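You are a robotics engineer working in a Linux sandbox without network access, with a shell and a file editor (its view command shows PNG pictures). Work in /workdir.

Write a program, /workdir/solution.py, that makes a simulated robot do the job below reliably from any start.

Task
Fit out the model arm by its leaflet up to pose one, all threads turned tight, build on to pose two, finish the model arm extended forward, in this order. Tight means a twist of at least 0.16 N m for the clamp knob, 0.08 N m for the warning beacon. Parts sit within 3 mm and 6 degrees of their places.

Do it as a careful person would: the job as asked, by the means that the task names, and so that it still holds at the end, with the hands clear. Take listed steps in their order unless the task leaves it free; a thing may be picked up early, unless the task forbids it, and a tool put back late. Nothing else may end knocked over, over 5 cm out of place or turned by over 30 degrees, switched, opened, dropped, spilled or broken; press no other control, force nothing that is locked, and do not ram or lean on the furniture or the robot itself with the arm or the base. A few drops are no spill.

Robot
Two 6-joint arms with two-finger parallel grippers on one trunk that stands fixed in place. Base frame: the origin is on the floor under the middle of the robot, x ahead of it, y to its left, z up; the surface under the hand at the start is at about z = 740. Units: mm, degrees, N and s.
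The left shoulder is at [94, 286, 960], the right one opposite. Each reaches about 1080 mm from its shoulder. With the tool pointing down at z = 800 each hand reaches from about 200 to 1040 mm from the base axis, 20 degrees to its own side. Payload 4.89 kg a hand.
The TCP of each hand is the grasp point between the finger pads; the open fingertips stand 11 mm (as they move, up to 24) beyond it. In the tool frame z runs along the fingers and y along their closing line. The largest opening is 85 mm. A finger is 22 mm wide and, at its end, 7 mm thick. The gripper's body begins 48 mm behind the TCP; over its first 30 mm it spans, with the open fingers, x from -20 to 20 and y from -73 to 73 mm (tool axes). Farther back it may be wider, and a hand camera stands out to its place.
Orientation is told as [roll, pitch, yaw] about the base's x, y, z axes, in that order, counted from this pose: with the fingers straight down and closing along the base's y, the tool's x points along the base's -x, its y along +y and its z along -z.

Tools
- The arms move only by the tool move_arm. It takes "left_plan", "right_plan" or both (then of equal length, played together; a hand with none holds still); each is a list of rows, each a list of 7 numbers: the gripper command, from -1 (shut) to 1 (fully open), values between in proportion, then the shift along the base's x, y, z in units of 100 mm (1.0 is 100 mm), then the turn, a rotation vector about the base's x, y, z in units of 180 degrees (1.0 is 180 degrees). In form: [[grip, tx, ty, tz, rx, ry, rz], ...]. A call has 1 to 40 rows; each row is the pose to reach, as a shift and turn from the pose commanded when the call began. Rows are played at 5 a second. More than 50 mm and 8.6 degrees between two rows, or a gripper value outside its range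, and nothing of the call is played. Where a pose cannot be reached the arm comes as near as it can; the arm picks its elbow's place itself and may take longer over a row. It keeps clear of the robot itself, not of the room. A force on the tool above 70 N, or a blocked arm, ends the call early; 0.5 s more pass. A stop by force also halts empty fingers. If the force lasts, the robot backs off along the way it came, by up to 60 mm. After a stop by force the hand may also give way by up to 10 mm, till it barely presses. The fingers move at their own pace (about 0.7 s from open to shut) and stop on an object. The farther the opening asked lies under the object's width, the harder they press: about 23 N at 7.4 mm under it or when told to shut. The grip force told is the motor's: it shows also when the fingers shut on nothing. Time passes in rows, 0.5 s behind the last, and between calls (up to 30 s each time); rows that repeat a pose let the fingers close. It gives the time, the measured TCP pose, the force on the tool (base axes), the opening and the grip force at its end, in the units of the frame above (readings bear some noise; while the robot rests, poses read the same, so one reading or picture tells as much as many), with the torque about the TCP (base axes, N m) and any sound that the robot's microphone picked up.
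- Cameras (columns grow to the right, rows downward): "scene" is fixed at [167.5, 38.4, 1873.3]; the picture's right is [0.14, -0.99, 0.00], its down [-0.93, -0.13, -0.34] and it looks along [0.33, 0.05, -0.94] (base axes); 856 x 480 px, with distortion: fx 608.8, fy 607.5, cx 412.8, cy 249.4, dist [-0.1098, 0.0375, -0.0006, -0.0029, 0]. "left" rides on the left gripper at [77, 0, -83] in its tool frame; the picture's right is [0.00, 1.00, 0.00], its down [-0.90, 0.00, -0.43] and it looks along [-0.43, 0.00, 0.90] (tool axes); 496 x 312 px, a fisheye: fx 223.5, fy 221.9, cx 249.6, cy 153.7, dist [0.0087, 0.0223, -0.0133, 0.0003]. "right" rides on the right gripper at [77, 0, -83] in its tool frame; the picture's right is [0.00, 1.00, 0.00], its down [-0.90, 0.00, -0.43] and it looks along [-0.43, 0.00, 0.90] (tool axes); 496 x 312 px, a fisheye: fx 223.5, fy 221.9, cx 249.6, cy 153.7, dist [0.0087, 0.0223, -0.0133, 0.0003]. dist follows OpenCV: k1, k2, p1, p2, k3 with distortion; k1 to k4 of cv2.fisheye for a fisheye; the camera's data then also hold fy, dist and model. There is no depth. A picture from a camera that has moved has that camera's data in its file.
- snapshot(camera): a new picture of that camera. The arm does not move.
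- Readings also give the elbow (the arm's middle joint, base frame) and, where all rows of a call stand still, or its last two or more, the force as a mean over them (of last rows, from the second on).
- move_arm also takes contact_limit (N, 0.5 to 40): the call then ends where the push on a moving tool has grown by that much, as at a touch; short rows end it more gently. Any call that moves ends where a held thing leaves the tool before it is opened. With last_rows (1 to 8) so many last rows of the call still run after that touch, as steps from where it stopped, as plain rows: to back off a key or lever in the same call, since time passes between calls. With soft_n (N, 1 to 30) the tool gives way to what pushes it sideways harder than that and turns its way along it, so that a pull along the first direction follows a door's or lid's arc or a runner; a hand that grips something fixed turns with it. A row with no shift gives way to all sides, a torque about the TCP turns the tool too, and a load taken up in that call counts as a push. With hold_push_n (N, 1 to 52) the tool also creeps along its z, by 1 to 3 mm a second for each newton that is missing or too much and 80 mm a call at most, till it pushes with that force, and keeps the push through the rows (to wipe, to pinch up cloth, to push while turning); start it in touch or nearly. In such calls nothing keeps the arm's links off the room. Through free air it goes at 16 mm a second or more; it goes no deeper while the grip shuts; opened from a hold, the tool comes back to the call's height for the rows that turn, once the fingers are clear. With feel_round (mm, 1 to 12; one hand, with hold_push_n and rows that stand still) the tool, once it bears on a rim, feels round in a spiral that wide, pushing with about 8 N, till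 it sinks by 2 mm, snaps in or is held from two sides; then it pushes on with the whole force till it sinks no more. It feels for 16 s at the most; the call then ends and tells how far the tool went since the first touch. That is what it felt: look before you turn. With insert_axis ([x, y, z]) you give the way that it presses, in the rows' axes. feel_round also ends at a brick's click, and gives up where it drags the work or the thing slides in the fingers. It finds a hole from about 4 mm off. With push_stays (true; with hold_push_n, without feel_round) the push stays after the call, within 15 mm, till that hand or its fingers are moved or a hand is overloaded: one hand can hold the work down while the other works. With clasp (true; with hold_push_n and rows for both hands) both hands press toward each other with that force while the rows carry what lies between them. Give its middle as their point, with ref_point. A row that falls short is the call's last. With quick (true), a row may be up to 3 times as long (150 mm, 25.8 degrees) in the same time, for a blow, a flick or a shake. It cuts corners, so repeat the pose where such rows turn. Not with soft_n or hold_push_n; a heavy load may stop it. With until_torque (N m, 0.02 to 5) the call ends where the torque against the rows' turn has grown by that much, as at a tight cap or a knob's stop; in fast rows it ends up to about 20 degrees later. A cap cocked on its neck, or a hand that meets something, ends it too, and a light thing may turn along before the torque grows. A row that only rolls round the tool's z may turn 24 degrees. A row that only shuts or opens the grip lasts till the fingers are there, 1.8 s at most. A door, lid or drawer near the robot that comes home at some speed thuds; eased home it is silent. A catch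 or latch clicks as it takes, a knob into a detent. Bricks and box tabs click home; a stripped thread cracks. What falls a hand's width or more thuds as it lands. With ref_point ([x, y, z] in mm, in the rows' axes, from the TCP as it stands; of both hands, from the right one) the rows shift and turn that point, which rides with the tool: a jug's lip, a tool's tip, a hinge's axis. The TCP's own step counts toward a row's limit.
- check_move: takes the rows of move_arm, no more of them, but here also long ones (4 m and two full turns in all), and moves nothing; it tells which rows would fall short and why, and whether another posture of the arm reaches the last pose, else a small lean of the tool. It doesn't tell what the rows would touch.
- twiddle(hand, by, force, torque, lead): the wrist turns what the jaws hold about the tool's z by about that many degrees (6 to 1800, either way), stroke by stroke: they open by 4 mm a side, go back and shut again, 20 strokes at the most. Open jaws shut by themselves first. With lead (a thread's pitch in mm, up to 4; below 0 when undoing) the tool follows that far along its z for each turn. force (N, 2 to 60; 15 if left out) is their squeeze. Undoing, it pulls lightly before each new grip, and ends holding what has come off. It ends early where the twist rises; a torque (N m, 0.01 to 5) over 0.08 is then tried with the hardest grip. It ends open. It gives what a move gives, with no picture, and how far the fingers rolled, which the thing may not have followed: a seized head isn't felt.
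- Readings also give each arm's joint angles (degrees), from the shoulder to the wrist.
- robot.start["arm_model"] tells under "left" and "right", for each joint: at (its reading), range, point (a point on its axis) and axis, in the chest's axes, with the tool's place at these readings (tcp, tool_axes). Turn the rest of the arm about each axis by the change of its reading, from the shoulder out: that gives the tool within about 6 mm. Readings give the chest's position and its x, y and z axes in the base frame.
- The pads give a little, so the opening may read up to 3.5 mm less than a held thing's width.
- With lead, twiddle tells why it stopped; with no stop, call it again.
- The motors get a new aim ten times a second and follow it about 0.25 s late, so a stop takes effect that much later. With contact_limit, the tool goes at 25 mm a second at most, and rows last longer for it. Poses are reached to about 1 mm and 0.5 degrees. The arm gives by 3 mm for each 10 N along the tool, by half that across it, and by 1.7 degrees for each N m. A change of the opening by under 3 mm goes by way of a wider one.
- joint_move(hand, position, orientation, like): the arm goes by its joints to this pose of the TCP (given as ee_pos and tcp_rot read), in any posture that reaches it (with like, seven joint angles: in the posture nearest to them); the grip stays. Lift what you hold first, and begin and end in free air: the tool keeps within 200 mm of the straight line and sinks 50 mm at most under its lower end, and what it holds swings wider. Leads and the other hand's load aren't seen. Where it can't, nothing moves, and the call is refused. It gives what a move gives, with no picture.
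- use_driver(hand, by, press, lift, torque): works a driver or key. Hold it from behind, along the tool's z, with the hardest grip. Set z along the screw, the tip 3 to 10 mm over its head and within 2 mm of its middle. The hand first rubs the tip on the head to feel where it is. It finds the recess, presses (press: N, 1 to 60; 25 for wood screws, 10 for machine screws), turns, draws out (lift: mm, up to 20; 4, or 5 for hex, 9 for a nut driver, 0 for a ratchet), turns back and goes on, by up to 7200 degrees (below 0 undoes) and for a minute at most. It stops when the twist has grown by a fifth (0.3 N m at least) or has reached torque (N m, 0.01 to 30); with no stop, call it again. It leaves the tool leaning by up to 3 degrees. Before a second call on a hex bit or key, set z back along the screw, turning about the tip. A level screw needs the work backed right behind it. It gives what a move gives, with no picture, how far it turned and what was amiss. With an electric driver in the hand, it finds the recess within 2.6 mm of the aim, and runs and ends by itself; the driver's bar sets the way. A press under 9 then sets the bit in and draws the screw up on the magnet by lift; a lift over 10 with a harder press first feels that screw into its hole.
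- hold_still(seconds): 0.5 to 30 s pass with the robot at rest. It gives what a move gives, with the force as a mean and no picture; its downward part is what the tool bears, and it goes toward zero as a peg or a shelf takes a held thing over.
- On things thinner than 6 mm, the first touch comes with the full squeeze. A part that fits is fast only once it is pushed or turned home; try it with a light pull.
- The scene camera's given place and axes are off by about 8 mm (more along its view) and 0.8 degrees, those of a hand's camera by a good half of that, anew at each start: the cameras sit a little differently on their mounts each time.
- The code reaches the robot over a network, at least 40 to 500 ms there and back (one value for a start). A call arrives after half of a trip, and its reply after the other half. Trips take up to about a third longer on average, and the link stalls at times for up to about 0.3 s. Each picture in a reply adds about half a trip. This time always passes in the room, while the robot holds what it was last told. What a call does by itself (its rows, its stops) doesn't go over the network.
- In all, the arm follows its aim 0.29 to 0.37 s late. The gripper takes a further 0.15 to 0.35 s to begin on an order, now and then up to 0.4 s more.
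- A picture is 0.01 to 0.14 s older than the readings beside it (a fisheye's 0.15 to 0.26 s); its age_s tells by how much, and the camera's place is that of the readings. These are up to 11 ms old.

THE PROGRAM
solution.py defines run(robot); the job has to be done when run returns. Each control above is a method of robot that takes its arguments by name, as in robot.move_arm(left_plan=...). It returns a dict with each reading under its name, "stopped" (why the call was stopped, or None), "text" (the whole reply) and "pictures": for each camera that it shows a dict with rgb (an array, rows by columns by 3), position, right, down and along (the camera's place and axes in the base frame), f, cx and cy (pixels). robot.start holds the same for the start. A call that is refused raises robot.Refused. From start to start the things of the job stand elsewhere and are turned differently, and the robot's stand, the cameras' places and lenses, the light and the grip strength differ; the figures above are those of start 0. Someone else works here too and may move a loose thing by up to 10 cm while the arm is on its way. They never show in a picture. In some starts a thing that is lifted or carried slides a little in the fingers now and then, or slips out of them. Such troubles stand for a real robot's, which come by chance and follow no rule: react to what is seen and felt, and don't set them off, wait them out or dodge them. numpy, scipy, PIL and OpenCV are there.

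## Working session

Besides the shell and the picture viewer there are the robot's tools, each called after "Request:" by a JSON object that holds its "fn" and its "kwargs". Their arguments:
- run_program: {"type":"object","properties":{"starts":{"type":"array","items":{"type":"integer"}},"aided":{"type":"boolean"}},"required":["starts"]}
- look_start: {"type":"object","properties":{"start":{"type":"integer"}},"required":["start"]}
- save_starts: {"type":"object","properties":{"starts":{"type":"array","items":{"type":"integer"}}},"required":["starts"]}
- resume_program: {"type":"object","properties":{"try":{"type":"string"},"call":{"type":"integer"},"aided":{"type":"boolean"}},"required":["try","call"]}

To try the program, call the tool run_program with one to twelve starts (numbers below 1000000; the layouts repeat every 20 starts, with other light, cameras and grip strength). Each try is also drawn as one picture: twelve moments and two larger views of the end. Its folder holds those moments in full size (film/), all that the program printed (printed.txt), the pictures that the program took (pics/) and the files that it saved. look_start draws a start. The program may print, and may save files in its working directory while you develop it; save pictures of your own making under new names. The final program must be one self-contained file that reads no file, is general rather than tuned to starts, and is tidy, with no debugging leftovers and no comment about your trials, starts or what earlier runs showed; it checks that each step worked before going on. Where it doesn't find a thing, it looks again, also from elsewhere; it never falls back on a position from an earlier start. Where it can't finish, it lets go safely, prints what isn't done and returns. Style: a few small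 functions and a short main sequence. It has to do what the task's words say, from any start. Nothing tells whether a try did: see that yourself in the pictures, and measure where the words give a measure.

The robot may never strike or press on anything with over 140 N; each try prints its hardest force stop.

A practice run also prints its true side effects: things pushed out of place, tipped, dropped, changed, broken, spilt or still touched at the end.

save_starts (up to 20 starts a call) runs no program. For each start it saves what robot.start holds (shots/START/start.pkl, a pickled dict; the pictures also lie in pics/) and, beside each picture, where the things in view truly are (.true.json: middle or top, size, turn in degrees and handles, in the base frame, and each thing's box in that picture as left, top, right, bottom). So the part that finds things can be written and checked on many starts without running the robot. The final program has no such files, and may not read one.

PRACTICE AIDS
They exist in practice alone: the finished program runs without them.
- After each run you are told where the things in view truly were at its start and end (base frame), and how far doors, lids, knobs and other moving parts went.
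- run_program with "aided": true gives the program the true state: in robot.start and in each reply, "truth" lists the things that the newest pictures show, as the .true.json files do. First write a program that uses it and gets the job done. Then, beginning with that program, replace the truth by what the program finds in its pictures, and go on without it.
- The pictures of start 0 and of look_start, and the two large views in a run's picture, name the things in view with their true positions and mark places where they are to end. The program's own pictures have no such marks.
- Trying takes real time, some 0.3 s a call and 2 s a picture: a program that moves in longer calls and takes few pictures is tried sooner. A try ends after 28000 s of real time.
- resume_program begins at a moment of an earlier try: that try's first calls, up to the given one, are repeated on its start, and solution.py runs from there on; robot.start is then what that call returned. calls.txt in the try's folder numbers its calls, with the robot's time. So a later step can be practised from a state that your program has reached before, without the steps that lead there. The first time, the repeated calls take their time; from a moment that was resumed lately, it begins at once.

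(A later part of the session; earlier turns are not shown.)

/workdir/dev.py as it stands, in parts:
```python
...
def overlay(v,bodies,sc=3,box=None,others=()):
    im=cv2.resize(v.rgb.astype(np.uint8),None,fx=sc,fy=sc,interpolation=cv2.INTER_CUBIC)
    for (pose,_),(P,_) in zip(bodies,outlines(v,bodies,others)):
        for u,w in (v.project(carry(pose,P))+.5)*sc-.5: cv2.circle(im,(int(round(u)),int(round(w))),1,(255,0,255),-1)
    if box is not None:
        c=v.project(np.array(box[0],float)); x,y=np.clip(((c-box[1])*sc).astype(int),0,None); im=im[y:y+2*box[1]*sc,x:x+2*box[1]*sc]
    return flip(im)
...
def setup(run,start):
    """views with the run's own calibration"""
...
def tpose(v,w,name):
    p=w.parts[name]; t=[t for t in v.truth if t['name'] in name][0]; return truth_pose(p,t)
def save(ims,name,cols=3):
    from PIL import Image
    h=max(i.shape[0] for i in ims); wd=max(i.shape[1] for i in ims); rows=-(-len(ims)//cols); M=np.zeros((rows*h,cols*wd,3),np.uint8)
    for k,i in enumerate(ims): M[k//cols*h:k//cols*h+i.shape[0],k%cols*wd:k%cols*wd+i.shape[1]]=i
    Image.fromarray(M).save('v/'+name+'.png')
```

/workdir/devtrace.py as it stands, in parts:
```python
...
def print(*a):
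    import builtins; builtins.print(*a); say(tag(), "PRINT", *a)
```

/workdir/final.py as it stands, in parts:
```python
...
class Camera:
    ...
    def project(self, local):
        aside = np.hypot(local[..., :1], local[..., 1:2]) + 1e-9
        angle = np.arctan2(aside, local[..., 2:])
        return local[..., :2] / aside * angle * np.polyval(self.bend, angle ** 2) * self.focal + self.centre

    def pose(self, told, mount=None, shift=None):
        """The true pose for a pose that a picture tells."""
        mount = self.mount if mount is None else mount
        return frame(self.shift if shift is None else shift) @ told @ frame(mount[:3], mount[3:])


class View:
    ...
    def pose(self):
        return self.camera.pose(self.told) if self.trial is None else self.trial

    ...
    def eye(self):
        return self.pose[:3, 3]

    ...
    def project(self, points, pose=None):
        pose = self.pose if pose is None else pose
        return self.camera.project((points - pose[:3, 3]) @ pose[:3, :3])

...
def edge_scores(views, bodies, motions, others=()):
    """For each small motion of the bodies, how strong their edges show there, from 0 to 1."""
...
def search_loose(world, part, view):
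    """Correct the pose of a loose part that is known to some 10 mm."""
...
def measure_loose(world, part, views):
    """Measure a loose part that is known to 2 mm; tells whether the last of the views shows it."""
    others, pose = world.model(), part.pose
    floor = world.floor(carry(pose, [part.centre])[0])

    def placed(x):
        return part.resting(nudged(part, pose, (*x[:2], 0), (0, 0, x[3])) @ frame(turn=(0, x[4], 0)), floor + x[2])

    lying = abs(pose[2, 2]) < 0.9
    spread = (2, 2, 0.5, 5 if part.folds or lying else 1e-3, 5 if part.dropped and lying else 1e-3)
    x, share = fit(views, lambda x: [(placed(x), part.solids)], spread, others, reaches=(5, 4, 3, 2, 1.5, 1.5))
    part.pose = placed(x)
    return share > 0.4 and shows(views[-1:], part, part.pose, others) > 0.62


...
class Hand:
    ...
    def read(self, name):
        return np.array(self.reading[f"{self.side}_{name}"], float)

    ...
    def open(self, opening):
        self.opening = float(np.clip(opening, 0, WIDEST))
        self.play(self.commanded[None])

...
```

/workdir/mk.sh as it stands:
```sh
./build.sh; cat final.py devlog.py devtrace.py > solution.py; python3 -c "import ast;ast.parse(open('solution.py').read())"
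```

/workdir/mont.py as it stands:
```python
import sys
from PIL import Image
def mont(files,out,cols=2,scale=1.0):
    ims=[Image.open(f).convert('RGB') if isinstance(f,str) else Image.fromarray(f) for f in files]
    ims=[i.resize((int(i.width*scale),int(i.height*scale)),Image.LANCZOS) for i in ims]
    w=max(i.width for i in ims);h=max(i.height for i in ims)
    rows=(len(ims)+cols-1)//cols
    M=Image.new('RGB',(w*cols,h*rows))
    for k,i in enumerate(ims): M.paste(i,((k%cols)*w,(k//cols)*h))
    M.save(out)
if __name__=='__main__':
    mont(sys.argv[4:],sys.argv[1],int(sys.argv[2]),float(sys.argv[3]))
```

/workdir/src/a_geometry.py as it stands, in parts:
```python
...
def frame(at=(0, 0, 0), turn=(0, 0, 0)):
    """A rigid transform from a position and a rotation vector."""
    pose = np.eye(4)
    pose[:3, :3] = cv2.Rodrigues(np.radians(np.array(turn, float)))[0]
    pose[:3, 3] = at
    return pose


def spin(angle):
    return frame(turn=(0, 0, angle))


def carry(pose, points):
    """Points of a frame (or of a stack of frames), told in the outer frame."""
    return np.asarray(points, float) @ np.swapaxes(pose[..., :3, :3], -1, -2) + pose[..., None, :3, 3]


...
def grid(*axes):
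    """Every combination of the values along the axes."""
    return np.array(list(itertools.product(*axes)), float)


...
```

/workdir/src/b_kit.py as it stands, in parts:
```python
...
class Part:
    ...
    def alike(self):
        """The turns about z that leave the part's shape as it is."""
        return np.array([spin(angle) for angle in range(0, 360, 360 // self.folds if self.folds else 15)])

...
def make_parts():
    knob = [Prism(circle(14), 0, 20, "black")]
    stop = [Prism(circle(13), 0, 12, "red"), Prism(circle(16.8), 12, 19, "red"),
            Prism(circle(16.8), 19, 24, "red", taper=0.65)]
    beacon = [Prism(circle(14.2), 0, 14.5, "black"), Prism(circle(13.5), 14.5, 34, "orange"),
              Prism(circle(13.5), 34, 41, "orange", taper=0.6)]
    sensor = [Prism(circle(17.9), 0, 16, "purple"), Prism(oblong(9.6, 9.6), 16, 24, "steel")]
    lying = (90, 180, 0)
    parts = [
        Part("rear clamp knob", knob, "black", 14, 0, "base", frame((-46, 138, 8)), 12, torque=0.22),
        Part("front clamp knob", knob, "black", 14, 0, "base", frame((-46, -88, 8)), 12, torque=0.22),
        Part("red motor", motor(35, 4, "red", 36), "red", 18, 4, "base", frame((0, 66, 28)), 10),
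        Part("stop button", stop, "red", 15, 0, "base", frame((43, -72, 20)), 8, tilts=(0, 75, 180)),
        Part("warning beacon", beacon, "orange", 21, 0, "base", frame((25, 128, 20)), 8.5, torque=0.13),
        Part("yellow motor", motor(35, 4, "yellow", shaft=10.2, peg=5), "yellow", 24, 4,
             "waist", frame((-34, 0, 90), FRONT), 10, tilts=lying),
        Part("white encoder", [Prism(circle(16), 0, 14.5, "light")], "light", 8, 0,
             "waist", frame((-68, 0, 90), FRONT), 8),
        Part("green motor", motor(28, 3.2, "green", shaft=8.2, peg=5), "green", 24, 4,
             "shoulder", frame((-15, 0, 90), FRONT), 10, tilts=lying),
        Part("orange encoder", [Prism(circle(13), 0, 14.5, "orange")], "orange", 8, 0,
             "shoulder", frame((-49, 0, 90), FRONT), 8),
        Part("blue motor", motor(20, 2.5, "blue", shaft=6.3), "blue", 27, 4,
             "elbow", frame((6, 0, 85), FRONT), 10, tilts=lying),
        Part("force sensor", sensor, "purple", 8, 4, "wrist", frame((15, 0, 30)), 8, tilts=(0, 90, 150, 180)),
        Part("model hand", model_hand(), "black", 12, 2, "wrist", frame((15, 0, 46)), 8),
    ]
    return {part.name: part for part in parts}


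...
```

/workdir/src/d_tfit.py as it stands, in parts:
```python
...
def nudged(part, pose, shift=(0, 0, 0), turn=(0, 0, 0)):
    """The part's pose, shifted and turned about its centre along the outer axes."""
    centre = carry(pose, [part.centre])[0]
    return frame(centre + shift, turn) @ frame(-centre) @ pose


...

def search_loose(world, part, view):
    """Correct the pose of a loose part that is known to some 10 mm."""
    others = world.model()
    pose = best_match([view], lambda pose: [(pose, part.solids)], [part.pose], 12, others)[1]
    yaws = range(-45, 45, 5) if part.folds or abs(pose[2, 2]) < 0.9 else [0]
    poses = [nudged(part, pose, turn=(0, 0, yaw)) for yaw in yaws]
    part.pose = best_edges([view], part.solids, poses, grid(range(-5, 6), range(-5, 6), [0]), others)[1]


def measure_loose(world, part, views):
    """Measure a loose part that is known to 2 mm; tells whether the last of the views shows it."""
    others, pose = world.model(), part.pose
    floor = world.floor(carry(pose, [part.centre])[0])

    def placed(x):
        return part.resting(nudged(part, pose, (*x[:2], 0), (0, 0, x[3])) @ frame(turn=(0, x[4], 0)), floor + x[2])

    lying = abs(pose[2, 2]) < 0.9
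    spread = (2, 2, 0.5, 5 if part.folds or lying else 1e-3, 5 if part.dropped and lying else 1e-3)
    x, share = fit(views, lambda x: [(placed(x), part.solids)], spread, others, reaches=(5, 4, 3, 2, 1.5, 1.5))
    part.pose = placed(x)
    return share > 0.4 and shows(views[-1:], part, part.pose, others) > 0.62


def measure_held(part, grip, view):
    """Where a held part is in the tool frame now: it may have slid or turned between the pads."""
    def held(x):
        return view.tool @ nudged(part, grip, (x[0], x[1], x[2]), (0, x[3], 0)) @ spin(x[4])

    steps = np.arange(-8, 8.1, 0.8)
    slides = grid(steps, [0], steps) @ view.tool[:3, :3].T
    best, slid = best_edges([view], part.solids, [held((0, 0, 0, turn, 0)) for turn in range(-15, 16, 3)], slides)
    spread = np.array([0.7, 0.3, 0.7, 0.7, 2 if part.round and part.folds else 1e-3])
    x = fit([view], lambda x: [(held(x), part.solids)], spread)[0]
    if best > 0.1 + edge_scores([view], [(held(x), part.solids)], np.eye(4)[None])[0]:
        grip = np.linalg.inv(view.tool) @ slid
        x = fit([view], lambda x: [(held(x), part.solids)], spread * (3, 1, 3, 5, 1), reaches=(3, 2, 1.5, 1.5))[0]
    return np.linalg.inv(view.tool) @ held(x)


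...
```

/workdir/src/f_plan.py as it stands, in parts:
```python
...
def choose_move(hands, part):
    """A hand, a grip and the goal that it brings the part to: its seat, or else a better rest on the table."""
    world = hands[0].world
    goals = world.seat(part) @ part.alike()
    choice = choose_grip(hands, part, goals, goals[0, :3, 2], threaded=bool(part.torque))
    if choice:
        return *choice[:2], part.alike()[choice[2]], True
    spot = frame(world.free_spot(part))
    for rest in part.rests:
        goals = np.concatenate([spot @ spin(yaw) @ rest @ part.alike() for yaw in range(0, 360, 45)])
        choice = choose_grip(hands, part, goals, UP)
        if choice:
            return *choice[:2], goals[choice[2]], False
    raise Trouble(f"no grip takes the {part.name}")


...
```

```bash
cd /workdir && cat > t2.py <<'E'
from dev import *
L,V,cams,w=setup(16,3)
ims=[]
for a in (560,604,608):
    n='force sensor';p=w.parts[n]; p.pose=tpose(V[a],w,n); search_loose(w,p,V[a]); measure_loose(w,p,[V[a]])
    print(np.degrees(np.arctan2(p.pose[1,0],p.pose[0,0])),[t['yaw'] for t in V[a].truth if t['name']==n])
    ims.append(overlay(V[a],[(p.pose,p.solids)],7,(carry(p.pose,[p.centre])[0],28)))
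save(ims,'a')
E
python3 t2.py
```

```text
33.135763922152044 [33.0]
27.83883605331324 [33.0]
37.13116656292647 [33.0]
```

View /workdir/v/a.png

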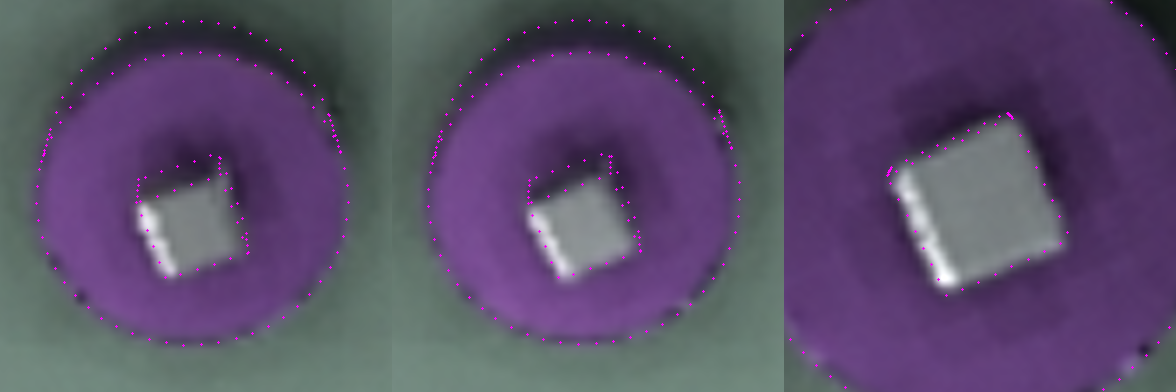

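```bash
cd /workdir && sed -i 's/spread = (2, 2, 0.5, 5 if part.folds or lying/spread = (2, 2, 0.5, 25 if part.folds or lying/' src/d_tfit.py && sed -i 's/Prism(oblong(9.6, 9.6), 16, 24, "steel")/Prism(oblong(10, 10), 16, 24, "steel")/' src/b_kit.py && sh mk.sh && python3 t2.py && python3 -m pyflakes final.py 2>/dev/null | head
```

```text
24.312480166892488 [33.0]
30.01981572645195 [33.0]
36.614014160800174 [33.0]
```

```bash
cd /workdir && cat > t2.py <<'E'
from dev import *
L,V,cams,w=setup(16,3)
ims=[]
n='force sensor';p=w.parts[n]
for a in (516,520,560,604,608,617):
    v=V[a]
    if a<617:
        p.pose=tpose(v,w,n); P0=p.pose; search_loose(w,p,v); measure_loose(w,p,[v]); y=np.degrees(np.arctan2(p.pose[1,0],p.pose[0,0]))
        P=frame(p.pose[:3,3])@spin(33)
        sc=[edge_scores([v],[(P@spin(d),p.solids[1:])],np.eye(4)[None])[0] for d in range(-15,16,3)]
        print(a,y,np.array(sc))
        im=overlay(v,[(P,p.solids[1:])],14,(carry(P,[(0,0,22)])[0],14 if a<608 else 20)); ims.append(cv2.resize(im,(392,392)))
save(ims,'a')
E
python3 t2.py
```

```text
516 34.175177901823 [0.46 0.48 0.48 0.49 0.52 0.53 0.52 0.53 0.52 0.51 0.47]
520 32.91882961548922 [0.49 0.53 0.57 0.61 0.63 0.58 0.57 0.55 0.6  0.57 0.54]
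560 24.312480166892488 [0.49 0.54 0.56 0.55 0.53 0.53 0.54 0.52 0.49 0.45 0.42]
604 30.01981572645195 [0.47 0.45 0.48 0.49 0.48 0.49 0.5  0.51 0.51 0.48 0.44]
608 36.614014160800174 [0.51 0.51 0.54 0.6  0.64 0.66 0.65 0.62 0.59 0.54 0.52]
```

View /workdir/v/a.png

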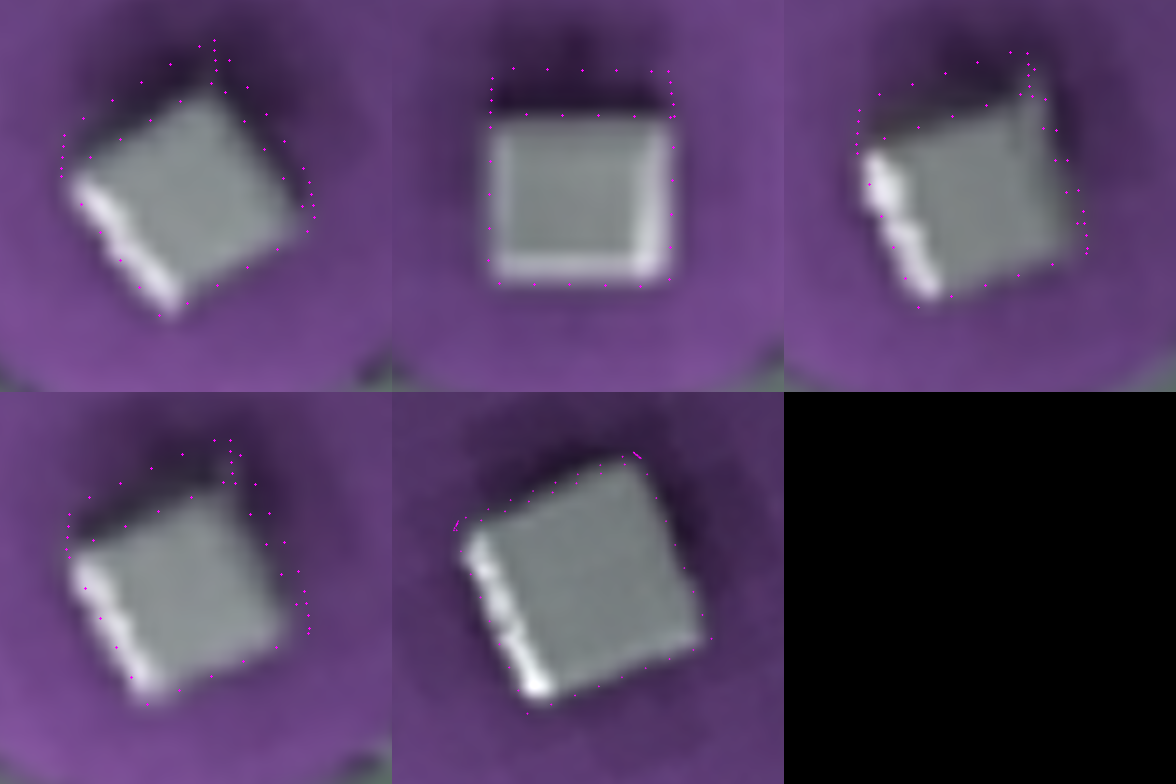

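```bash
cd /workdir && cat > t2.py <<'E'
from dev import *
L,V,cams,w=setup(16,3)
n='force sensor';p=w.parts[n]
def square_turn(view,pose,mode):
    steps=np.arange(-10,10.1,0.25); xy=grid(steps,steps,[23.3])
    pix=view.project(carry(pose,xy)).reshape(len(steps),-1,2).astype(np.float32)
    im=cv2.remap(view.rgb,pix,None,cv2.INTER_CUBIC)
    g=im[...,1]
    if mode==1: g=g.clip(np.median(g),np.median(g[30:50,30:50]))
    if mode==2: g=im[...,1]/(im.mean(2)+5)
    g=cv2.GaussianBlur(g,(0,0),1.2)
    gx,gy=np.gradient(g); s=(gx+1j*gy).ravel()
    return np.degrees(np.angle((s**4/(abs(s)**2+1e-9)*(np.hypot(*xy[:,:2].T)<9.5)).sum()))/4
for a in (516,520,524,556,560,564,596,600,604,608):
    v=V[a]
    p.pose=tpose(v,w,n); search_loose(w,p,v); measure_loose(w,p,[v]); P=frame(p.pose[:3,3])@spin(33)
    print(a,np.array([square_turn(v,P,m) for m in range(3)]))
E
python3 t2.py
```

```text
516 [2.29 1.74 0.51]
520 [1.4  1.77 2.43]
524 [ 0.92  1.1  -0.7 ]
556 [1.45 0.69 2.79]
560 [-0.97 -1.42 -1.62]
564 [-0.28 -0.18 -0.97]
596 [2.24 1.94 2.64]
600 [ 0.08 -1.23 -1.03]
604 [-0.07 -0.45 -0.34]
608 [1.02 0.6  0.45]
```

```bash
cd /workdir && python3 - <<'E'
def sub(f,a,b):
    s=open(f).read(); assert a in s,(f,a); open(f,'w').write(s.replace(a,b))
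f='src/d_tfit.py'
sub(f,'''def search_loose(''','''def square_turn(view, pose, height):
    """How far a small square at that height on the axis of the pose is turned, by the directions of its edges."""
    steps = np.arange(-10, 10.1, 0.25)
    points = grid(steps, steps, [height])
    pixels = view.project(carry(pose, points)).reshape(len(steps), -1, 2).astype(np.float32)
    along_x, along_y = np.gradient(cv2.GaussianBlur(cv2.remap(view.rgb, pixels, None, cv2.INTER_CUBIC)[..., 1], (0, 0), 1.2))
    slopes = (along_x + 1j * along_y).ravel()[np.hypot(*points.T[:2]) < 9.5]
    return np.angle((abs(slopes) ** 2 * np.exp(4j * np.angle(slopes))).sum(), deg=True) / 4


def search_loose(''')
sub(f,'yaws = range(-45, 45, 5) if part.folds or abs','yaws = range(-45, 45, 5) if not part.round or abs')
sub(f,'25 if part.folds or lying','25 if lying or not part.round')
sub(f,'''    part.pose = placed(x)
    return share''','''    part.pose = placed(x)
    if part.round and part.folds and part.pose[2, 2] > 0.9:
        view = max(views, key=lambda view: (view.eye - part.pose[:3, 3])[2] / np.linalg.norm(view.eye - part.pose[:3, 3]) ** 2)
        part.pose = part.pose @ spin(square_turn(view, part.pose, part.corners[:, 2].max()))
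    return share''')
sub(f,'''nudged(part, grip, (x[0], x[1], x[2]), (0, x[3], 0)) @ spin(x[4])''','''nudged(part, grip, x[:3], (0, x[3], 0))''')
sub(f,'held((0, 0, 0, turn, 0))','held((0, 0, 0, turn))')
sub(f,'np.array([0.7, 0.3, 0.7, 0.7, 2 if part.round and part.folds else 1e-3])','np.array([0.7, 0.3, 0.7, 0.7])')
sub(f,'(3, 1, 3, 5, 1)','(3, 1, 3, 5)')
sub('src/f_plan.py','''    if choice:
        return *choice[:2], part.alike()''','''    if choice and not (part.round and part.folds and part.pose[2, 2] < 0.9):  # a square peg must be seen from above
        return *choice[:2], part.alike()''')
E
sh mk.sh
```

```text
(no output)
```

Request:
{"fn": "run_program", "kwargs": {"starts": [0,1,2,4,5,6], "aided": true}}

```text
start 0: the program ran to its end; ended at 1519 s after 863 calls; force stops 0; side effects: none; picture: runs/017_start0/film.png
truly, at the start (base frame, mm): clamp knob middle [367.0, 312.0, 750.0], turned 34.0 degrees; clamp knob middle [427.0, 117.0, 750.0], turned -92.0 degrees; warning beacon middle [581.0, 459.0, 760.0], turned -155.0 degrees; stop button middle [525.0, -212.0, 752.0], turned -175.0 degrees; red motor middle [626.0, 390.0, 758.0], turned 49.0 degrees; yellow motor middle [543.0, 257.0, 757.0], turned -82.0 degrees; white encoder middle [499.0, 365.0, 747.0], turned -73.0 degrees; green motor middle [549.0, 147.0, 754.0], turned -68.0 degrees; orange encoder middle [653.0, -192.0, 747.0], turned -68.0 degrees; blue motor middle [534.0, 48.0, 750.0], turned -78.0 degrees; force sensor middle [498.0, -277.0, 752.0], turned 81.0 degrees; model hand middle [676.0, -28.0, 763.0], turned -165.0 degrees; model arm wrist middle [688.0, 119.0, 1022.0], turned to -0.0 degrees (shut -100.0, open 100.0); model arm elbow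 middle [683.0, 122.0, 957.0], turned to 0.0 degrees (shut -30.0, open 135.0); model arm shoulder middle [666.0, 132.0, 871.0], turned to 0.0 degrees (shut -30.0, open 90.0); arm leaflet middle [870.0, 409.0, 873.0], turned -89.0 degrees
truly, at the end (base frame, mm): clamp knob middle [624.0, 268.0, 758.0], turned 41.0 degrees; clamp knob middle [624.0, 42.0, 758.0], turned 27.0 degrees; warning beacon middle [695.0, 258.0, 781.0], turned 180.0 degrees; stop button middle [713.0, 58.0, 772.0], turned -175.0 degrees; red motor middle [670.0, 196.0, 786.0], turned 0.0 degrees; yellow motor middle [620.0, 130.0, 830.0], turned -90.0 degrees; white encoder middle [594.0, 130.0, 830.0], turned -90.0 degrees; green motor middle [638.0, 51.0, 873.0], turned -90.0 degrees; orange encoder middle [613.0, 51.0, 873.0], turned -90.0 degrees; blue motor middle [663.0, -23.0, 832.0], turned -90.0 degrees; force sensor middle [685.0, -65.0, 833.0], turned 180.0 degrees; model hand middle [676.0, -28.0, 763.0], turned -165.0 degrees; model arm wrist middle [691.0, -40.0, 832.0], turned to -31.7 degrees (shut -100.0, open 100.0); model arm elbow middle [685.0, 19.0, 855.0], turned to 58.3 degrees (shut -30.0, open 135.0); model arm shoulder middle [665.0, 94.0, 850.0], turned to 61.1 degrees (shut -30.0, open 90.0); pose card middle [865.0, -83.0, 873.0], turned -100.0 degrees
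truly, parts that move: model arm wrist turns from -100 (shut) to 100 (open) degrees: -0 at the start, -31.7 to 0.5 on the way, -31.7 at the end; model arm elbow turns from -30 (shut) to 135 (open) degrees: 0 at the start, 0 to 58.3 on the way, 58.3 at the end; model arm shoulder turns from -30 (shut) to 90 (open) degrees: 0 at the start, 0 to 61.1 on the way, 61.1 at the end; model arm turret turns from -30 (shut) to 30 (open) degrees: -0 at the start, -0.1 to 30 on the way, 29.9 at the end
the orange encoder does not go on; trying again
the model hand is not where it was; trying again
the model hand is not where it was; trying again
the model hand is not where it was; trying again
the model hand is not where it was; trying again
the model hand is not where it was; trying again
the model hand is not where it was; trying again
the model hand is not where it was; trying again
the model hand is not where it was; trying again
CRASH tion.py", line 1499, in work_through
    raise Trouble("it does not work out")
<run_path>.Trouble: it does not work out

start 1: the program ran to its end; ended at 1529 s after 734 calls; force stops 0; side effects: none; picture: runs/017_start1/film.png
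truly, at the start (base frame, mm): clamp knob middle [564.0, 433.0, 750.0], turned -67.0 degrees; clamp knob middle [823.0, 289.0, 750.0], turned -83.0 degrees; warning beacon middle [672.0, 350.0, 760.0], turned -97.0 degrees; stop button middle [527.0, 137.0, 752.0], turned -163.0 degrees; red motor middle [773.0, -71.0, 758.0], turned -177.0 degrees; yellow motor middle [630.0, 123.0, 757.0], turned -91.0 degrees; white encoder middle [774.0, -236.0, 747.0], turned 132.0 degrees; green motor middle [619.0, 182.0, 754.0], turned -104.0 degrees; orange encoder middle [674.0, 46.0, 747.0], turned 55.0 degrees; blue motor middle [605.0, -39.0, 750.0], turned -90.0 degrees; force sensor middle [706.0, -163.0, 752.0], turned 161.0 degrees; model hand middle [630.0, -152.0, 763.0], turned -115.0 degrees; model arm wrist middle [788.0, 69.0, 1022.0], turned to -0.0 degrees (shut -100.0, open 100.0); model arm elbow middle [783.0, 72.0, 957.0], turned to 0.0 degrees (shut -30.0, open 135.0); pose card middle [940.0, -157.0, 873.0], turned -92.0 degrees; model arm shoulder middle [766.0, 82.0, 871.0], turned to 0.0 degrees (shut -30.0, open 90.0)
truly, at the end (base frame, mm): clamp knob middle [724.0, 218.0, 758.0], turned -67.0 degrees; clamp knob middle [724.0, -8.0, 758.0], turned 44.0 degrees; warning beacon middle [795.0, 208.0, 781.0], turned -124.0 degrees; stop button middle [813.0, 8.0, 772.0], turned -103.0 degrees; red motor middle [770.0, 146.0, 786.0], turned 90.0 degrees; yellow motor middle [720.0, 80.0, 830.0], turned -90.0 degrees; white encoder middle [694.0, 78.0, 752.0], turned -118.0 degrees; green motor middle [619.0, 182.0, 754.0], turned -104.0 degrees; orange encoder middle [676.0, 51.0, 747.0], turned 55.0 degrees; blue motor middle [605.0, -39.0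, 750.0], turned -90.0 degrees; force sensor middle [706.0, -163.0, 752.0], turned 161.0 degrees; model hand middle [630.0, -152.0, 763.0], turned -115.0 degrees; model arm shoulder middle [765.0, 80.0, 871.0], turned to -0.3 degrees (shut -30.0, open 90.0); model arm elbow middle [785.0, 81.0, 957.0], turned to -0.0 degrees (shut -30.0, open 135.0); model arm turret middle [757.0, 80.0, 808.0], turned to 29.9 degrees (shut -30.0, open 30.0); model arm wrist middle [791.0, 81.0, 1022.0], turned to -0.0 degrees (shut -100.0, open 100.0)
truly, parts that move: model arm wrist turns from -100 (shut) to 100 (open) degrees: -0 at the start, -0 to -0 on the way, -0 at the end; model arm elbow turns from -30 (shut) to 135 (open) degrees: 0 at the start, 0 to 0 on the way, -0 at the end; model arm shoulder turns from -30 (shut) to 90 (open) degrees: 0 at the start, -0.3 to 0 on the way, -0.3 at the end; model arm turret turns from -30 (shut) to 30 (open) degrees: -0 at the start, -0.1 to 30 on the way, 29.9 at the end
the white encoder is not home; trying again
the white encoder is not where it was; trying again
the white encoder is not where it was; trying again
the white encoder is not where it was; trying again
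the white encoder is not where it was; trying again
the white encoder is not where it was; trying again
the white encoder does not go on; trying again
no grip takes the white encoder; trying again
CRASH tion.py", line 1499, in work_through
    raise Trouble("it does not work out")
<run_path>.Trouble: it does not work out

start 2: the program ran to its end; ended at 1409 s after 791 calls; force stops 0; side effects: none; picture: runs/017_start2/film.png
truly, at the start (base frame, mm): clamp knob middle [746.0, 186.0, 750.0], turned 77.0 degrees; clamp knob middle [496.0, 229.0, 750.0], turned 89.0 degrees; warning beacon middle [599.0, 131.0, 760.0], turned 31.0 degrees; stop button middle [591.0, -359.0, 752.0], turned 4.0 degrees; red motor middle [695.0, 281.0, 758.0], turned 71.0 degrees; yellow motor middle [579.0, 57.0, 757.0], turned -115.0 degrees; white encoder middle [716.0, -258.0, 747.0], turned 165.0 degrees; green motor middle [527.0, -15.0, 754.0], turned -66.0 degrees; orange encoder middle [446.0, -235.0, 747.0], turned -16.0 degrees; blue motor middle [583.0, -128.0, 750.0], turned -121.0 degrees; force sensor middle [681.0, -345.0, 752.0], turned 105.0 degrees; model hand middle [511.0, -214.0, 763.0], turned -61.0 degrees; model arm wrist middle [738.0, -31.0, 1022.0], turned to -0.0 degrees (shut -100.0, open 100.0); model arm elbow middle [733.0, -28.0, 957.0], turned to 0.0 degrees (shut -30.0, open 135.0); model arm shoulder middle [716.0, -18.0, 871.0], turned to 0.0 degrees (shut -30.0, open 90.0); model arm turret middle [709.0, -14.0, 808.0], turned to -0.0 degrees (shut -30.0, open 30.0)
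truly, at the end (base frame, mm): clamp knob middle [674.0, 118.0, 758.0], turned 84.0 degrees; clamp knob middle [674.0, -108.0, 758.0], turned -143.0 degrees; warning beacon middle [745.0, 108.0, 781.0], turned -11.0 degrees; stop button middle [763.0, -92.0, 772.0], turned 64.0 degrees; red motor middle [720.0, 46.0, 786.0], turned 0.0 degrees; yellow motor middle [670.0, -19.0, 830.0], turned -91.0 degrees; white encoder middle [644.0, -19.0, 830.0], turned -91.0 degrees; green motor middle [688.0, -99.0, 873.0], turned -91.0 degrees; orange encoder middle [662.0, -98.0, 873.0], turned -91.0 degrees; blue motor middle [712.0, -175.0, 835.0], turned -91.0 degrees; force sensor middle [733.0, -217.0, 839.0], turned -1.0 degrees; model hand middle [733.0, -244.0, 842.0], turned -1.0 degrees; yellow circuit card middle [575.0, -667.0, 787.0], turned -90.0 degrees; blue circuit card middle [575.0, -703.0, 787.0], turned -90.0 degrees; white circuit card middle [575.0, -737.0, 787.0], turned -90.0 degrees; red tape gun middle [594.0, 689.0, 769.0], turned 10.0 degrees
truly, parts that move: model arm wrist turns from -100 (shut) to 100 (open) degrees: -0 at the start, -32.9 to 0.3 on the way, -32.9 at the end; model arm elbow turns from -30 (shut) to 135 (open) degrees: 0 at the start, 0 to 55.7 on the way, 55.6 at the end; model arm shoulder turns from -30 (shut) to 90 (open) degrees: 0 at the start, -0.1 to 61.3 on the way, 61.3 at the end; model arm turret turns from -30 (shut) to 30 (open) degrees: -0 at the start, -0 to 30 on the way, 29.4 at the end
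the yellow motor does not go on; trying again

start 4: the program ran to its end; ended at 1473 s after 851 calls; force stops 0; side effects: none; picture: runs/017_start4/film.png
truly, at the start (base frame, mm): clamp knob middle [636.0, 282.0, 750.0], turned -25.0 degrees; clamp knob middle [685.0, 36.0, 750.0], turned 35.0 degrees; warning beacon middle [575.0, 167.0, 760.0], turned 74.0 degrees; stop button middle [757.0, -175.0, 752.0], turned -168.0 degrees; red motor middle [717.0, 244.0, 758.0], turned -127.0 degrees; yellow motor middle [619.0, 38.0, 757.0], turned -68.0 degrees; white encoder middle [728.0, -250.0, 747.0], turned 29.0 degrees; green motor middle [648.0, -42.0, 754.0], turned -66.0 degrees; orange encoder middle [814.0, -301.0, 747.0], turned 42.0 degrees; blue motor middle [557.0, -85.0, 750.0], turned -74.0 degrees; force sensor middle [614.0, -225.0, 752.0], turned 145.0 degrees; model hand middle [574.0, -36.0, 763.0], turned -170.0 degrees; model arm wrist middle [788.0, -31.0, 1022.0], turned to -0.0 degrees (shut -100.0, open 100.0); model arm elbow middle [783.0, -28.0, 957.0], turned to 0.0 degrees (shut -30.0, open 135.0); model arm shoulder middle [766.0, -18.0, 871.0], turned to 0.0 degrees (shut -30.0, open 90.0); yellow circuit card middle [625.0, -667.0, 787.0], turned -90.0 degrees
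truly, at the end (base frame, mm): clamp knob middle [724.0, 118.0, 758.0], turned -17.0 degrees; clamp knob middle [724.0, -108.0, 758.0], turned 167.0 degrees; warning beacon middle [795.0, 108.0, 781.0], turned 32.0 degrees; stop button middle [813.0, -92.0, 772.0], turned -107.0 degrees; red motor middle [770.0, 46.0, 786.0], turned 90.0 degrees; yellow motor middle [720.0, -20.0, 830.0], turned -90.0 degrees; white encoder middle [694.0, -20.0, 830.0], turned 90.0 degrees; green motor middle [738.0, -99.0, 874.0], turned -90.0 degrees; orange encoder middle [711.0, -99.0, 873.0], turned 88.0 degrees; blue motor middle [763.0, -173.0, 833.0], turned -90.0 degrees; force sensor middle [785.0, -215.0, 836.0], turned -100.0 degrees; model hand middle [785.0, -242.0, 838.0], turned 180.0 degrees; yellow circuit card middle [625.0, -667.0, 787.0], turned -90.0 degrees; blue circuit card middle [625.0, -703.0, 787.0], turned -90.0 degrees; white circuit card middle [625.0, -737.0, 787.0], turned -90.0 degrees
truly, parts that move: model arm wrist turns from -100 (shut) to 100 (open) degrees: -0 at the start, -33.6 to 0.5 on the way, -33.6 at the end; model arm elbow turns from -30 (shut) to 135 (open) degrees: 0 at the start, 0 to 58 on the way, 57.7 at the end; model arm shoulder turns from -30 (shut) to 90 (open) degrees: 0 at the start, 0 to 61.1 on the way, 61.1 at the end; model arm turret turns from -30 (shut) to 30 (open) degrees: -0 at the start, -0.1 to 30 on the way, 29.9 at the end
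the red motor is not where it was; trying again
the green motor does not go on; trying again
the orange encoder is not home; trying again

start 5: the program ran to its end; ended at 911 s after 483 calls; force stops 0; side effects: model waist motor is still touched; picture: runs/017_start5/film.png
truly, at the start (base frame, mm): clamp knob middle [517.0, 247.0, 750.0], turned -94.0 degrees; clamp knob middle [406.0, 125.0, 750.0], turned -124.0 degrees; warning beacon middle [664.0, 339.0, 760.0], turned -177.0 degrees; stop button middle [550.0, -147.0, 752.0], turned -12.0 degrees; red motor middle [418.0, 402.0, 758.0], turned -20.0 degrees; yellow motor middle [491.0, 178.0, 757.0], turned -127.0 degrees; white encoder middle [655.0, -251.0, 747.0], turned -112.0 degrees; green motor middle [490.0, 25.0, 754.0], turned -60.0 degrees; orange encoder middle [364.0, -145.0, 747.0], turned 180.0 degrees; blue motor middle [539.0, 111.0, 750.0], turned -113.0 degrees; force sensor middle [514.0, -339.0, 752.0], turned -144.0 degrees; model hand middle [666.0, -168.0, 763.0], turned -80.0 degrees; model arm wrist middle [688.0, 70.0, 1022.0], turned to -0.0 degrees (shut -100.0, open 100.0); model arm elbow middle [683.0, 73.0, 957.0], turned to 0.0 degrees (shut -30.0, open 135.0); model arm shoulder middle [666.0, 83.0, 871.0], turned to 0.0 degrees (shut -30.0, open 90.0); pose card middle [839.0, -172.0, 873.0], turned -98.0 degrees
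truly, at the end (base frame, mm): clamp knob middle [624.0, -8.0, 758.0], turned 31.0 degrees; clamp knob middle [624.0, 218.0, 758.0], turned -170.0 degrees; stop button middle [550.0, -147.0, 752.0], turned -12.0 degrees; red motor middle [616.0, 180.0, 840.0], turned 0.0 degrees; yellow motor middle [491.0, 178.0, 757.0], turned -127.0 degrees; white encoder middle [655.0, -251.0, 747.0], turned -112.0 degrees; green motor middle [490.0, 25.0, 754.0], turned -60.0 degrees; orange encoder middle [364.0, -145.0, 747.0], turned 180.0 degrees; blue motor middle [539.0, 111.0, 750.0], turned -113.0 degrees; force sensor middle [514.0, -339.0, 752.0], turned -144.0 degrees; model hand middle [666.0, -168.0, 763.0], turned -80.0 degrees; model arm shoulder middle [666.0, 83.0, 871.0], turned to 0.0 degrees (shut -30.0, open 90.0); model arm turret middle [659.0, 87.0, 808.0], turned to -0.0 degrees (shut -30.0, open 30.0); model arm elbow middle [683.0, 73.0, 957.0], turned to 0.0 degrees (shut -30.0, open 135.0); model arm wrist middle [688.0, 70.0, 1022.0], turned to -0.0 degrees (shut -100.0, open 100.0); arm leaflet middle [863.0, 300.0, 873.0], turned -85.0 degrees
truly, parts that move: model arm wrist turns from -100 (shut) to 100 (open) degrees: -0 at the start, -0 to -0 on the way, -0 at the end; model arm elbow turns from -30 (shut) to 135 (open) degrees: 0 at the start, 0 to 0 on the way, 0 at the end; model arm shoulder turns from -30 (shut) to 90 (open) degrees: 0 at the start, 0 to 0 on the way, 0 at the end; model arm turret turns from -30 (shut) to 30 (open) degrees: -0 at the start, -0 to -0 on the way, -0 at the end
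the red motor was not between the fingers; trying again
the right hand was held up: out of reach; trying again
the red motor was not between the fingers; trying again
the left hand was held up: out of reach; trying again
the right hand was held up: out of reach; trying again
the red motor was not between the fingers; trying again
the left hand was held up: stopped in row 8 (left hand): the held thing left the tool; the commanded pose is now the measured one; trying again
the left hand was held up: out of reach; trying again
CRASH tion.py", line 1499, in work_through
    raise Trouble("it does not work out")
<run_path>.Trouble: it does not work out

start 6: the program ran to its end; ended at 1383 s after 777 calls; force stops 0; side effects: none; picture: runs/017_start6/film.png
truly, at the start (base frame, mm): clamp knob middle [552.0, 190.0, 750.0], turned 104.0 degrees; clamp knob middle [682.0, 257.0, 750.0], turned 95.0 degrees; warning beacon middle [700.0, 362.0, 760.0], turned -22.0 degrees; stop button middle [508.0, -251.0, 752.0], turned -134.0 degrees; red motor middle [566.0, 281.0, 758.0], turned -116.0 degrees; yellow motor middle [526.0, 81.0, 757.0], turned -86.0 degrees; white encoder middle [486.0, -114.0, 747.0], turned 139.0 degrees; green motor middle [577.0, 23.0, 754.0], turned -91.0 degrees; orange encoder middle [570.0, -309.0, 747.0], turned -87.0 degrees; blue motor middle [526.0, -28.0, 750.0], turned -74.0 degrees; force sensor middle [635.0, -197.0, 752.0], turned -77.0 degrees; model hand middle [763.0, -188.0, 763.0], turned 15.0 degrees; model arm wrist middle [738.0, 20.0, 1022.0], turned to -0.0 degrees (shut -100.0, open 100.0); model arm elbow middle [733.0, 23.0, 957.0], turned to 0.0 degrees (shut -30.0, open 135.0); model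 arm shoulder middle [716.0, 33.0, 871.0], turned to 0.0 degrees (shut -30.0, open 90.0); model arm turret middle [709.0, 37.0, 808.0], turned to -0.0 degrees (shut -30.0, open 30.0)
truly, at the end (base frame, mm): clamp knob middle [674.0, -58.0, 758.0], turned -134.0 degrees; clamp knob middle [674.0, 168.0, 758.0], turned 95.0 degrees; warning beacon middle [745.0, 158.0, 781.0], turned -64.0 degrees; stop button middle [763.0, -42.0, 772.0], turned -43.0 degrees; red motor middle [720.0, 96.0, 786.0], turned 180.0 degrees; yellow motor middle [670.0, 31.0, 830.0], turned -91.0 degrees; white encoder middle [644.0, 31.0, 830.0], turned 89.0 degrees; green motor middle [688.0, -50.0, 871.0], turned -91.0 degrees; orange encoder middle [662.0, -49.0, 871.0], turned -91.0 degrees; blue motor middle [712.0, -121.0, 825.0], turned -91.0 degrees; force sensor middle [733.0, -164.0, 825.0], turned 179.0 degrees; model hand middle [732.0, -191.0, 825.0], turned 179.0 degrees; yellow circuit card middle [575.0, -616.0, 787.0], turned -90.0 degrees; blue circuit card middle [575.0, -652.0, 787.0], turned -90.0 degrees; white circuit card middle [575.0, -687.0, 787.0], turned -90.0 degrees; green circuit card middle [575.0, -724.0, 787.0], turned -90.0 degrees
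truly, parts that move: model arm wrist turns from -100 (shut) to 100 (open) degrees: -0 at the start, -33 to 0.6 on the way, -33 at the end; model arm elbow turns from -30 (shut) to 135 (open) degrees: 0 at the start, 0 to 59.9 on the way, 59.8 at the end; model arm shoulder turns from -30 (shut) to 90 (open) degrees: 0 at the start, 0 to 63 on the way, 63 at the end; model arm turret turns from -30 (shut) to 30 (open) degrees: -0 at the start, -0 to 30 on the way, 29.3 at the end
the orange encoder does not go on; trying again
```

```bash
cd /workdir && cat > last.sh <<'E'
# usage: sh last.sh RUN START
cat runs/0$1_start$2/out.txt | sed 's/; the commanded pose.*//; s/the force on the tool changed by as much as was asked/HIT/; s/stops so far: [0-9]*, the hardest at [0-9]* N//; s/stopped in row \([0-9]*\) ([a-z]* hand): /r\1 /; s/  */ /g; s/\[ /[/g; s/ \]/]/g; s/ call / /; s/measure_//; s/stopped: the twist at the wrist rose to the torque asked for/TIGHT/; s/; trying again//; s/fingers rolled/rolled/; s/\.\([] ]\)/\1/g'
E
sh last.sh 17 2 | sed -n '/take == yellow/,$p' | awk '/ 3.5 rel/{c++; if(c>3 && !/snap/) next} !/ 3.5 rel/{c=0} {print}' | grep -v "loose True" | cut -c1-125 | head -64
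```

```text
 375 739 take == yellow motor left [-0 -10 -24] gap 34.7
 382 746 seat 2 d [-0.3 0.3 -0.1] 0.1
 386 751 held [0 -10 -0] d [-0.6 -0 0.3] -0.3 err [-1.5 -0.3 0.6] y-90 t90
 389 757 l 3.5 rel [0.1 -0.2 8.2] F [-1.6 -0.2 -0.3] gap 34.7 r8 HIT
 391 761 l 3.5 rel [0 0.3 8.4] F [-0.7 0.8 -0.5] gap 34.7 r11 HIT
 393 765 l 3.5 rel [-0.9 -0 9.2] F [-0.3 -0.1 0.5] gap 34.7 r11 HIT
 428 833 PRINT the yellow motor does not go on
 431 836 held [-0 -10 -24] d [-0.2 -0.1 0.2] -0.1 err [-1.1 -0.4 0.6] y-114 t90
 450 868 take == yellow motor left [0 -10 -24] gap 34.7
 458 877 seat 2 d [-0 0 0.3] 0.0
 464 884 held [-0 -10 0] d [-0.1 -0 0.3] -0.2 err [-0.7 -0 0.5] y-90 t90
 466 889 l 3.5 rel [0.3 0.5 7] F [0 -0.5 -1.6] gap 34.7 
 467 892 l 8 rel [0 0.4 -0.2] F [-1.7 -0.3 -0.2] gap 34.7 heard: snap r10 HIT
 477 904 joints 0.84 [-0.2 -0 0.5 0.3] true [-0.2 -0.1 -0 -0]
 477 904 seated yellow motor 0.67 err [-1.5 -0.2 0.7] y-90 t90
 492 932 take == white encoder right [0 40 -45] gap 31.8
 498 940 seat 2 d [-0.5 0.3 -0.3] 0.2
 504 947 held [-0 -50 -0] d [-1.5 -0.2 1] -9.7 err [0.6 -0.2 0.6] y-91 t90
 507 952 r 3.5 rel [0.9 0.4 6.8] F [-0.8 0.5 0.6] gap 31.8 r9 HIT
 509 956 r 3.5 rel [-0.7 -0.1 7.6] F [-1.1 0.5 0.3] gap 31.8 r10 HIT
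 511 960 r 3.5 rel [0.7 1.2 7.2] F [-0.9 -0.5 0.2] gap 31.8 r10 HIT
 522 983 r 8 rel [0.3 -0.3 -1.7] F [-5.3 -0.9 0.6] gap 31.8 heard: snap
 533 997 joints 0.81 [-0.4 -0.2 0.3 -0.3] true [-0.3 -0.1 -0 -0]
 533 997 seated white encoder 0.18 err [-0.7 0 0.7] y-90 t90
 533 997 choose_hold == shoulder 60 left [0.85 -0.4 -0.34] [-10.22 2.44 67.1]
 556 1039 joints 0.87 [-1.1 59.4 0.1 -0.5] true [-1.1 59.5 0.1 0.1]
 571 1066 take == green motor right [0 -15 24] gap 28.0
 578 1073 seat 2 d [-0.2 -0.1 -1.4] 0.5
 582 1078 held [-31 -13 7] d [-0.3 -0 0.4] 0.2 err [-1 -0.3 0.7] y-90 t90
 584 1083 r 3.5 rel [-0.1 0.1 7.2] F [-0.2 -4.6 0.4] gap 28.0 
 585 1086 r 8 rel [0.3 -0.1 0.3] F [0.3 -1.4 0.3] gap 28.0 heard: snap r10 HIT
 595 1098 joints 0.81 [-0.3 59.8 -0.6 -0.2] true [-0.4 59.6 0.1 0.1]
 595 1098 seated green motor 0.08 err [-0.8 -1 -0.1] y-90 t90
 607 1117 take == orange encoder right [-0 35 15] gap 26.0
 614 1126 seat 2 d [0 0.1 1] 0.8
 619 1132 held [-26 -52 20] d [-2.6 -0 0.9] -12.3 err [1.3 -0.4 2.2] y-90 t90
 622 1138 r 3.5 rel [0.1 0.3 5.7] F [-3.2 -0.5 0.6] gap 26.0 
 623 1140 r 8 rel [0.3 0.7 5.2] F [-1.2 -0.2 0.7] gap 26.0 r5 HIT
 624 1142 r 13 rel [0 0.3 4] F [1.1 -0.3 0.5] gap 26.0 r7 HIT
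 625 1145 r 22 rel [0.3 0.8 -4.1] F [-4.1 2.7 -0.8] gap 26.0 heard: snap
 635 1158 joints 0.79 [0.1 59.8 -0.3 -0.2] true [0 59.8 0.2 0.2]
 635 1158 seated orange encoder 0.24 err [-0.5 -0.3 0.9] y-90 t90
 635 1158 choose_hold == elbow 60 right [0.82 -0.57 -0] [8.73 4.39 55]
 652 1191 joints 0.83 [-1.2 61.2 55.1 1.4] true [-1.3 60.9 55.7 0.3]
 664 1210 take == blue motor right [0 -20 -30] gap 19.9
 672 1219 seat 2 d [-0.5 -0.2 -0.3] 0.2
 677 1225 held [28 -18 -10] d [-0.1 0 0.1] -0.3 err [-1.1 -0.2 0.9] y-91 t90
 680 1231 r 3.5 rel [0.1 0.1 6.1] F [0.5 1.2 -0.4] gap 19.9 
 681 1234 r 8 rel [0.3 0.1 -1.5] F [-0.5 0.6 0] gap 19.9 
 682 1236 r 13 rel [0.3 0.1 -2.5] F [-4.3 1.8 -3.8] gap 19.9 heard: snap
 690 1245 joints 0.79 [0.1 61.2 55.3 -0.8] true [0 61 55.7 0.3]
 690 1245 seated blue motor 0.27 err [-1.1 -0.2 1.1] y-90 t90
 690 1245 choose_hold == wrist -30 right [0.66 -0.66 -0.34] [9.55 5.45 34.8]
 706 1276 joints 0.80 [-0.3 61.2 55.2 -31.9] true [-0.3 61.1 55.6 -32.1]
 719 1298 take == force sensor right [0 -40 15] gap 35.9
 727 1308 seat 2 d [-0.4 0.3 -0.2] 0.7
 731 1313 held [-0 45 -90] d [0.1 -0 0.5] -0.0 err [-1.2 -0.2 0.6] y0 t85
 733 1318 r 3.5 rel [-0.2 -0.9 4.5] F [1.1 -1.4 -2] gap 35.9 
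 734 1321 r 8 rel [0.1 -1.1 0.4] F [0.4 -6.8 -1.2] gap 35.9 heard: snap
 746 1337 joints 0.80 [-0.4 61.2 55.5 -33.4] true [-0.4 61.2 55.7 -32.4]
 746 1337 seated force sensor -0.24 err [-1.6 0.1 1.5] y0 t84
 759 1359 take == model hand right [0 35 29] gap 41.9
 767 1370 seat 2 d [-0.3 -1.3 0.3] 0.3
 773 1377 held [0 -48 89] d [0.2 0.2 0.2] 0.6 err [-1.8 -0.9 0.2] y-1 t83
```

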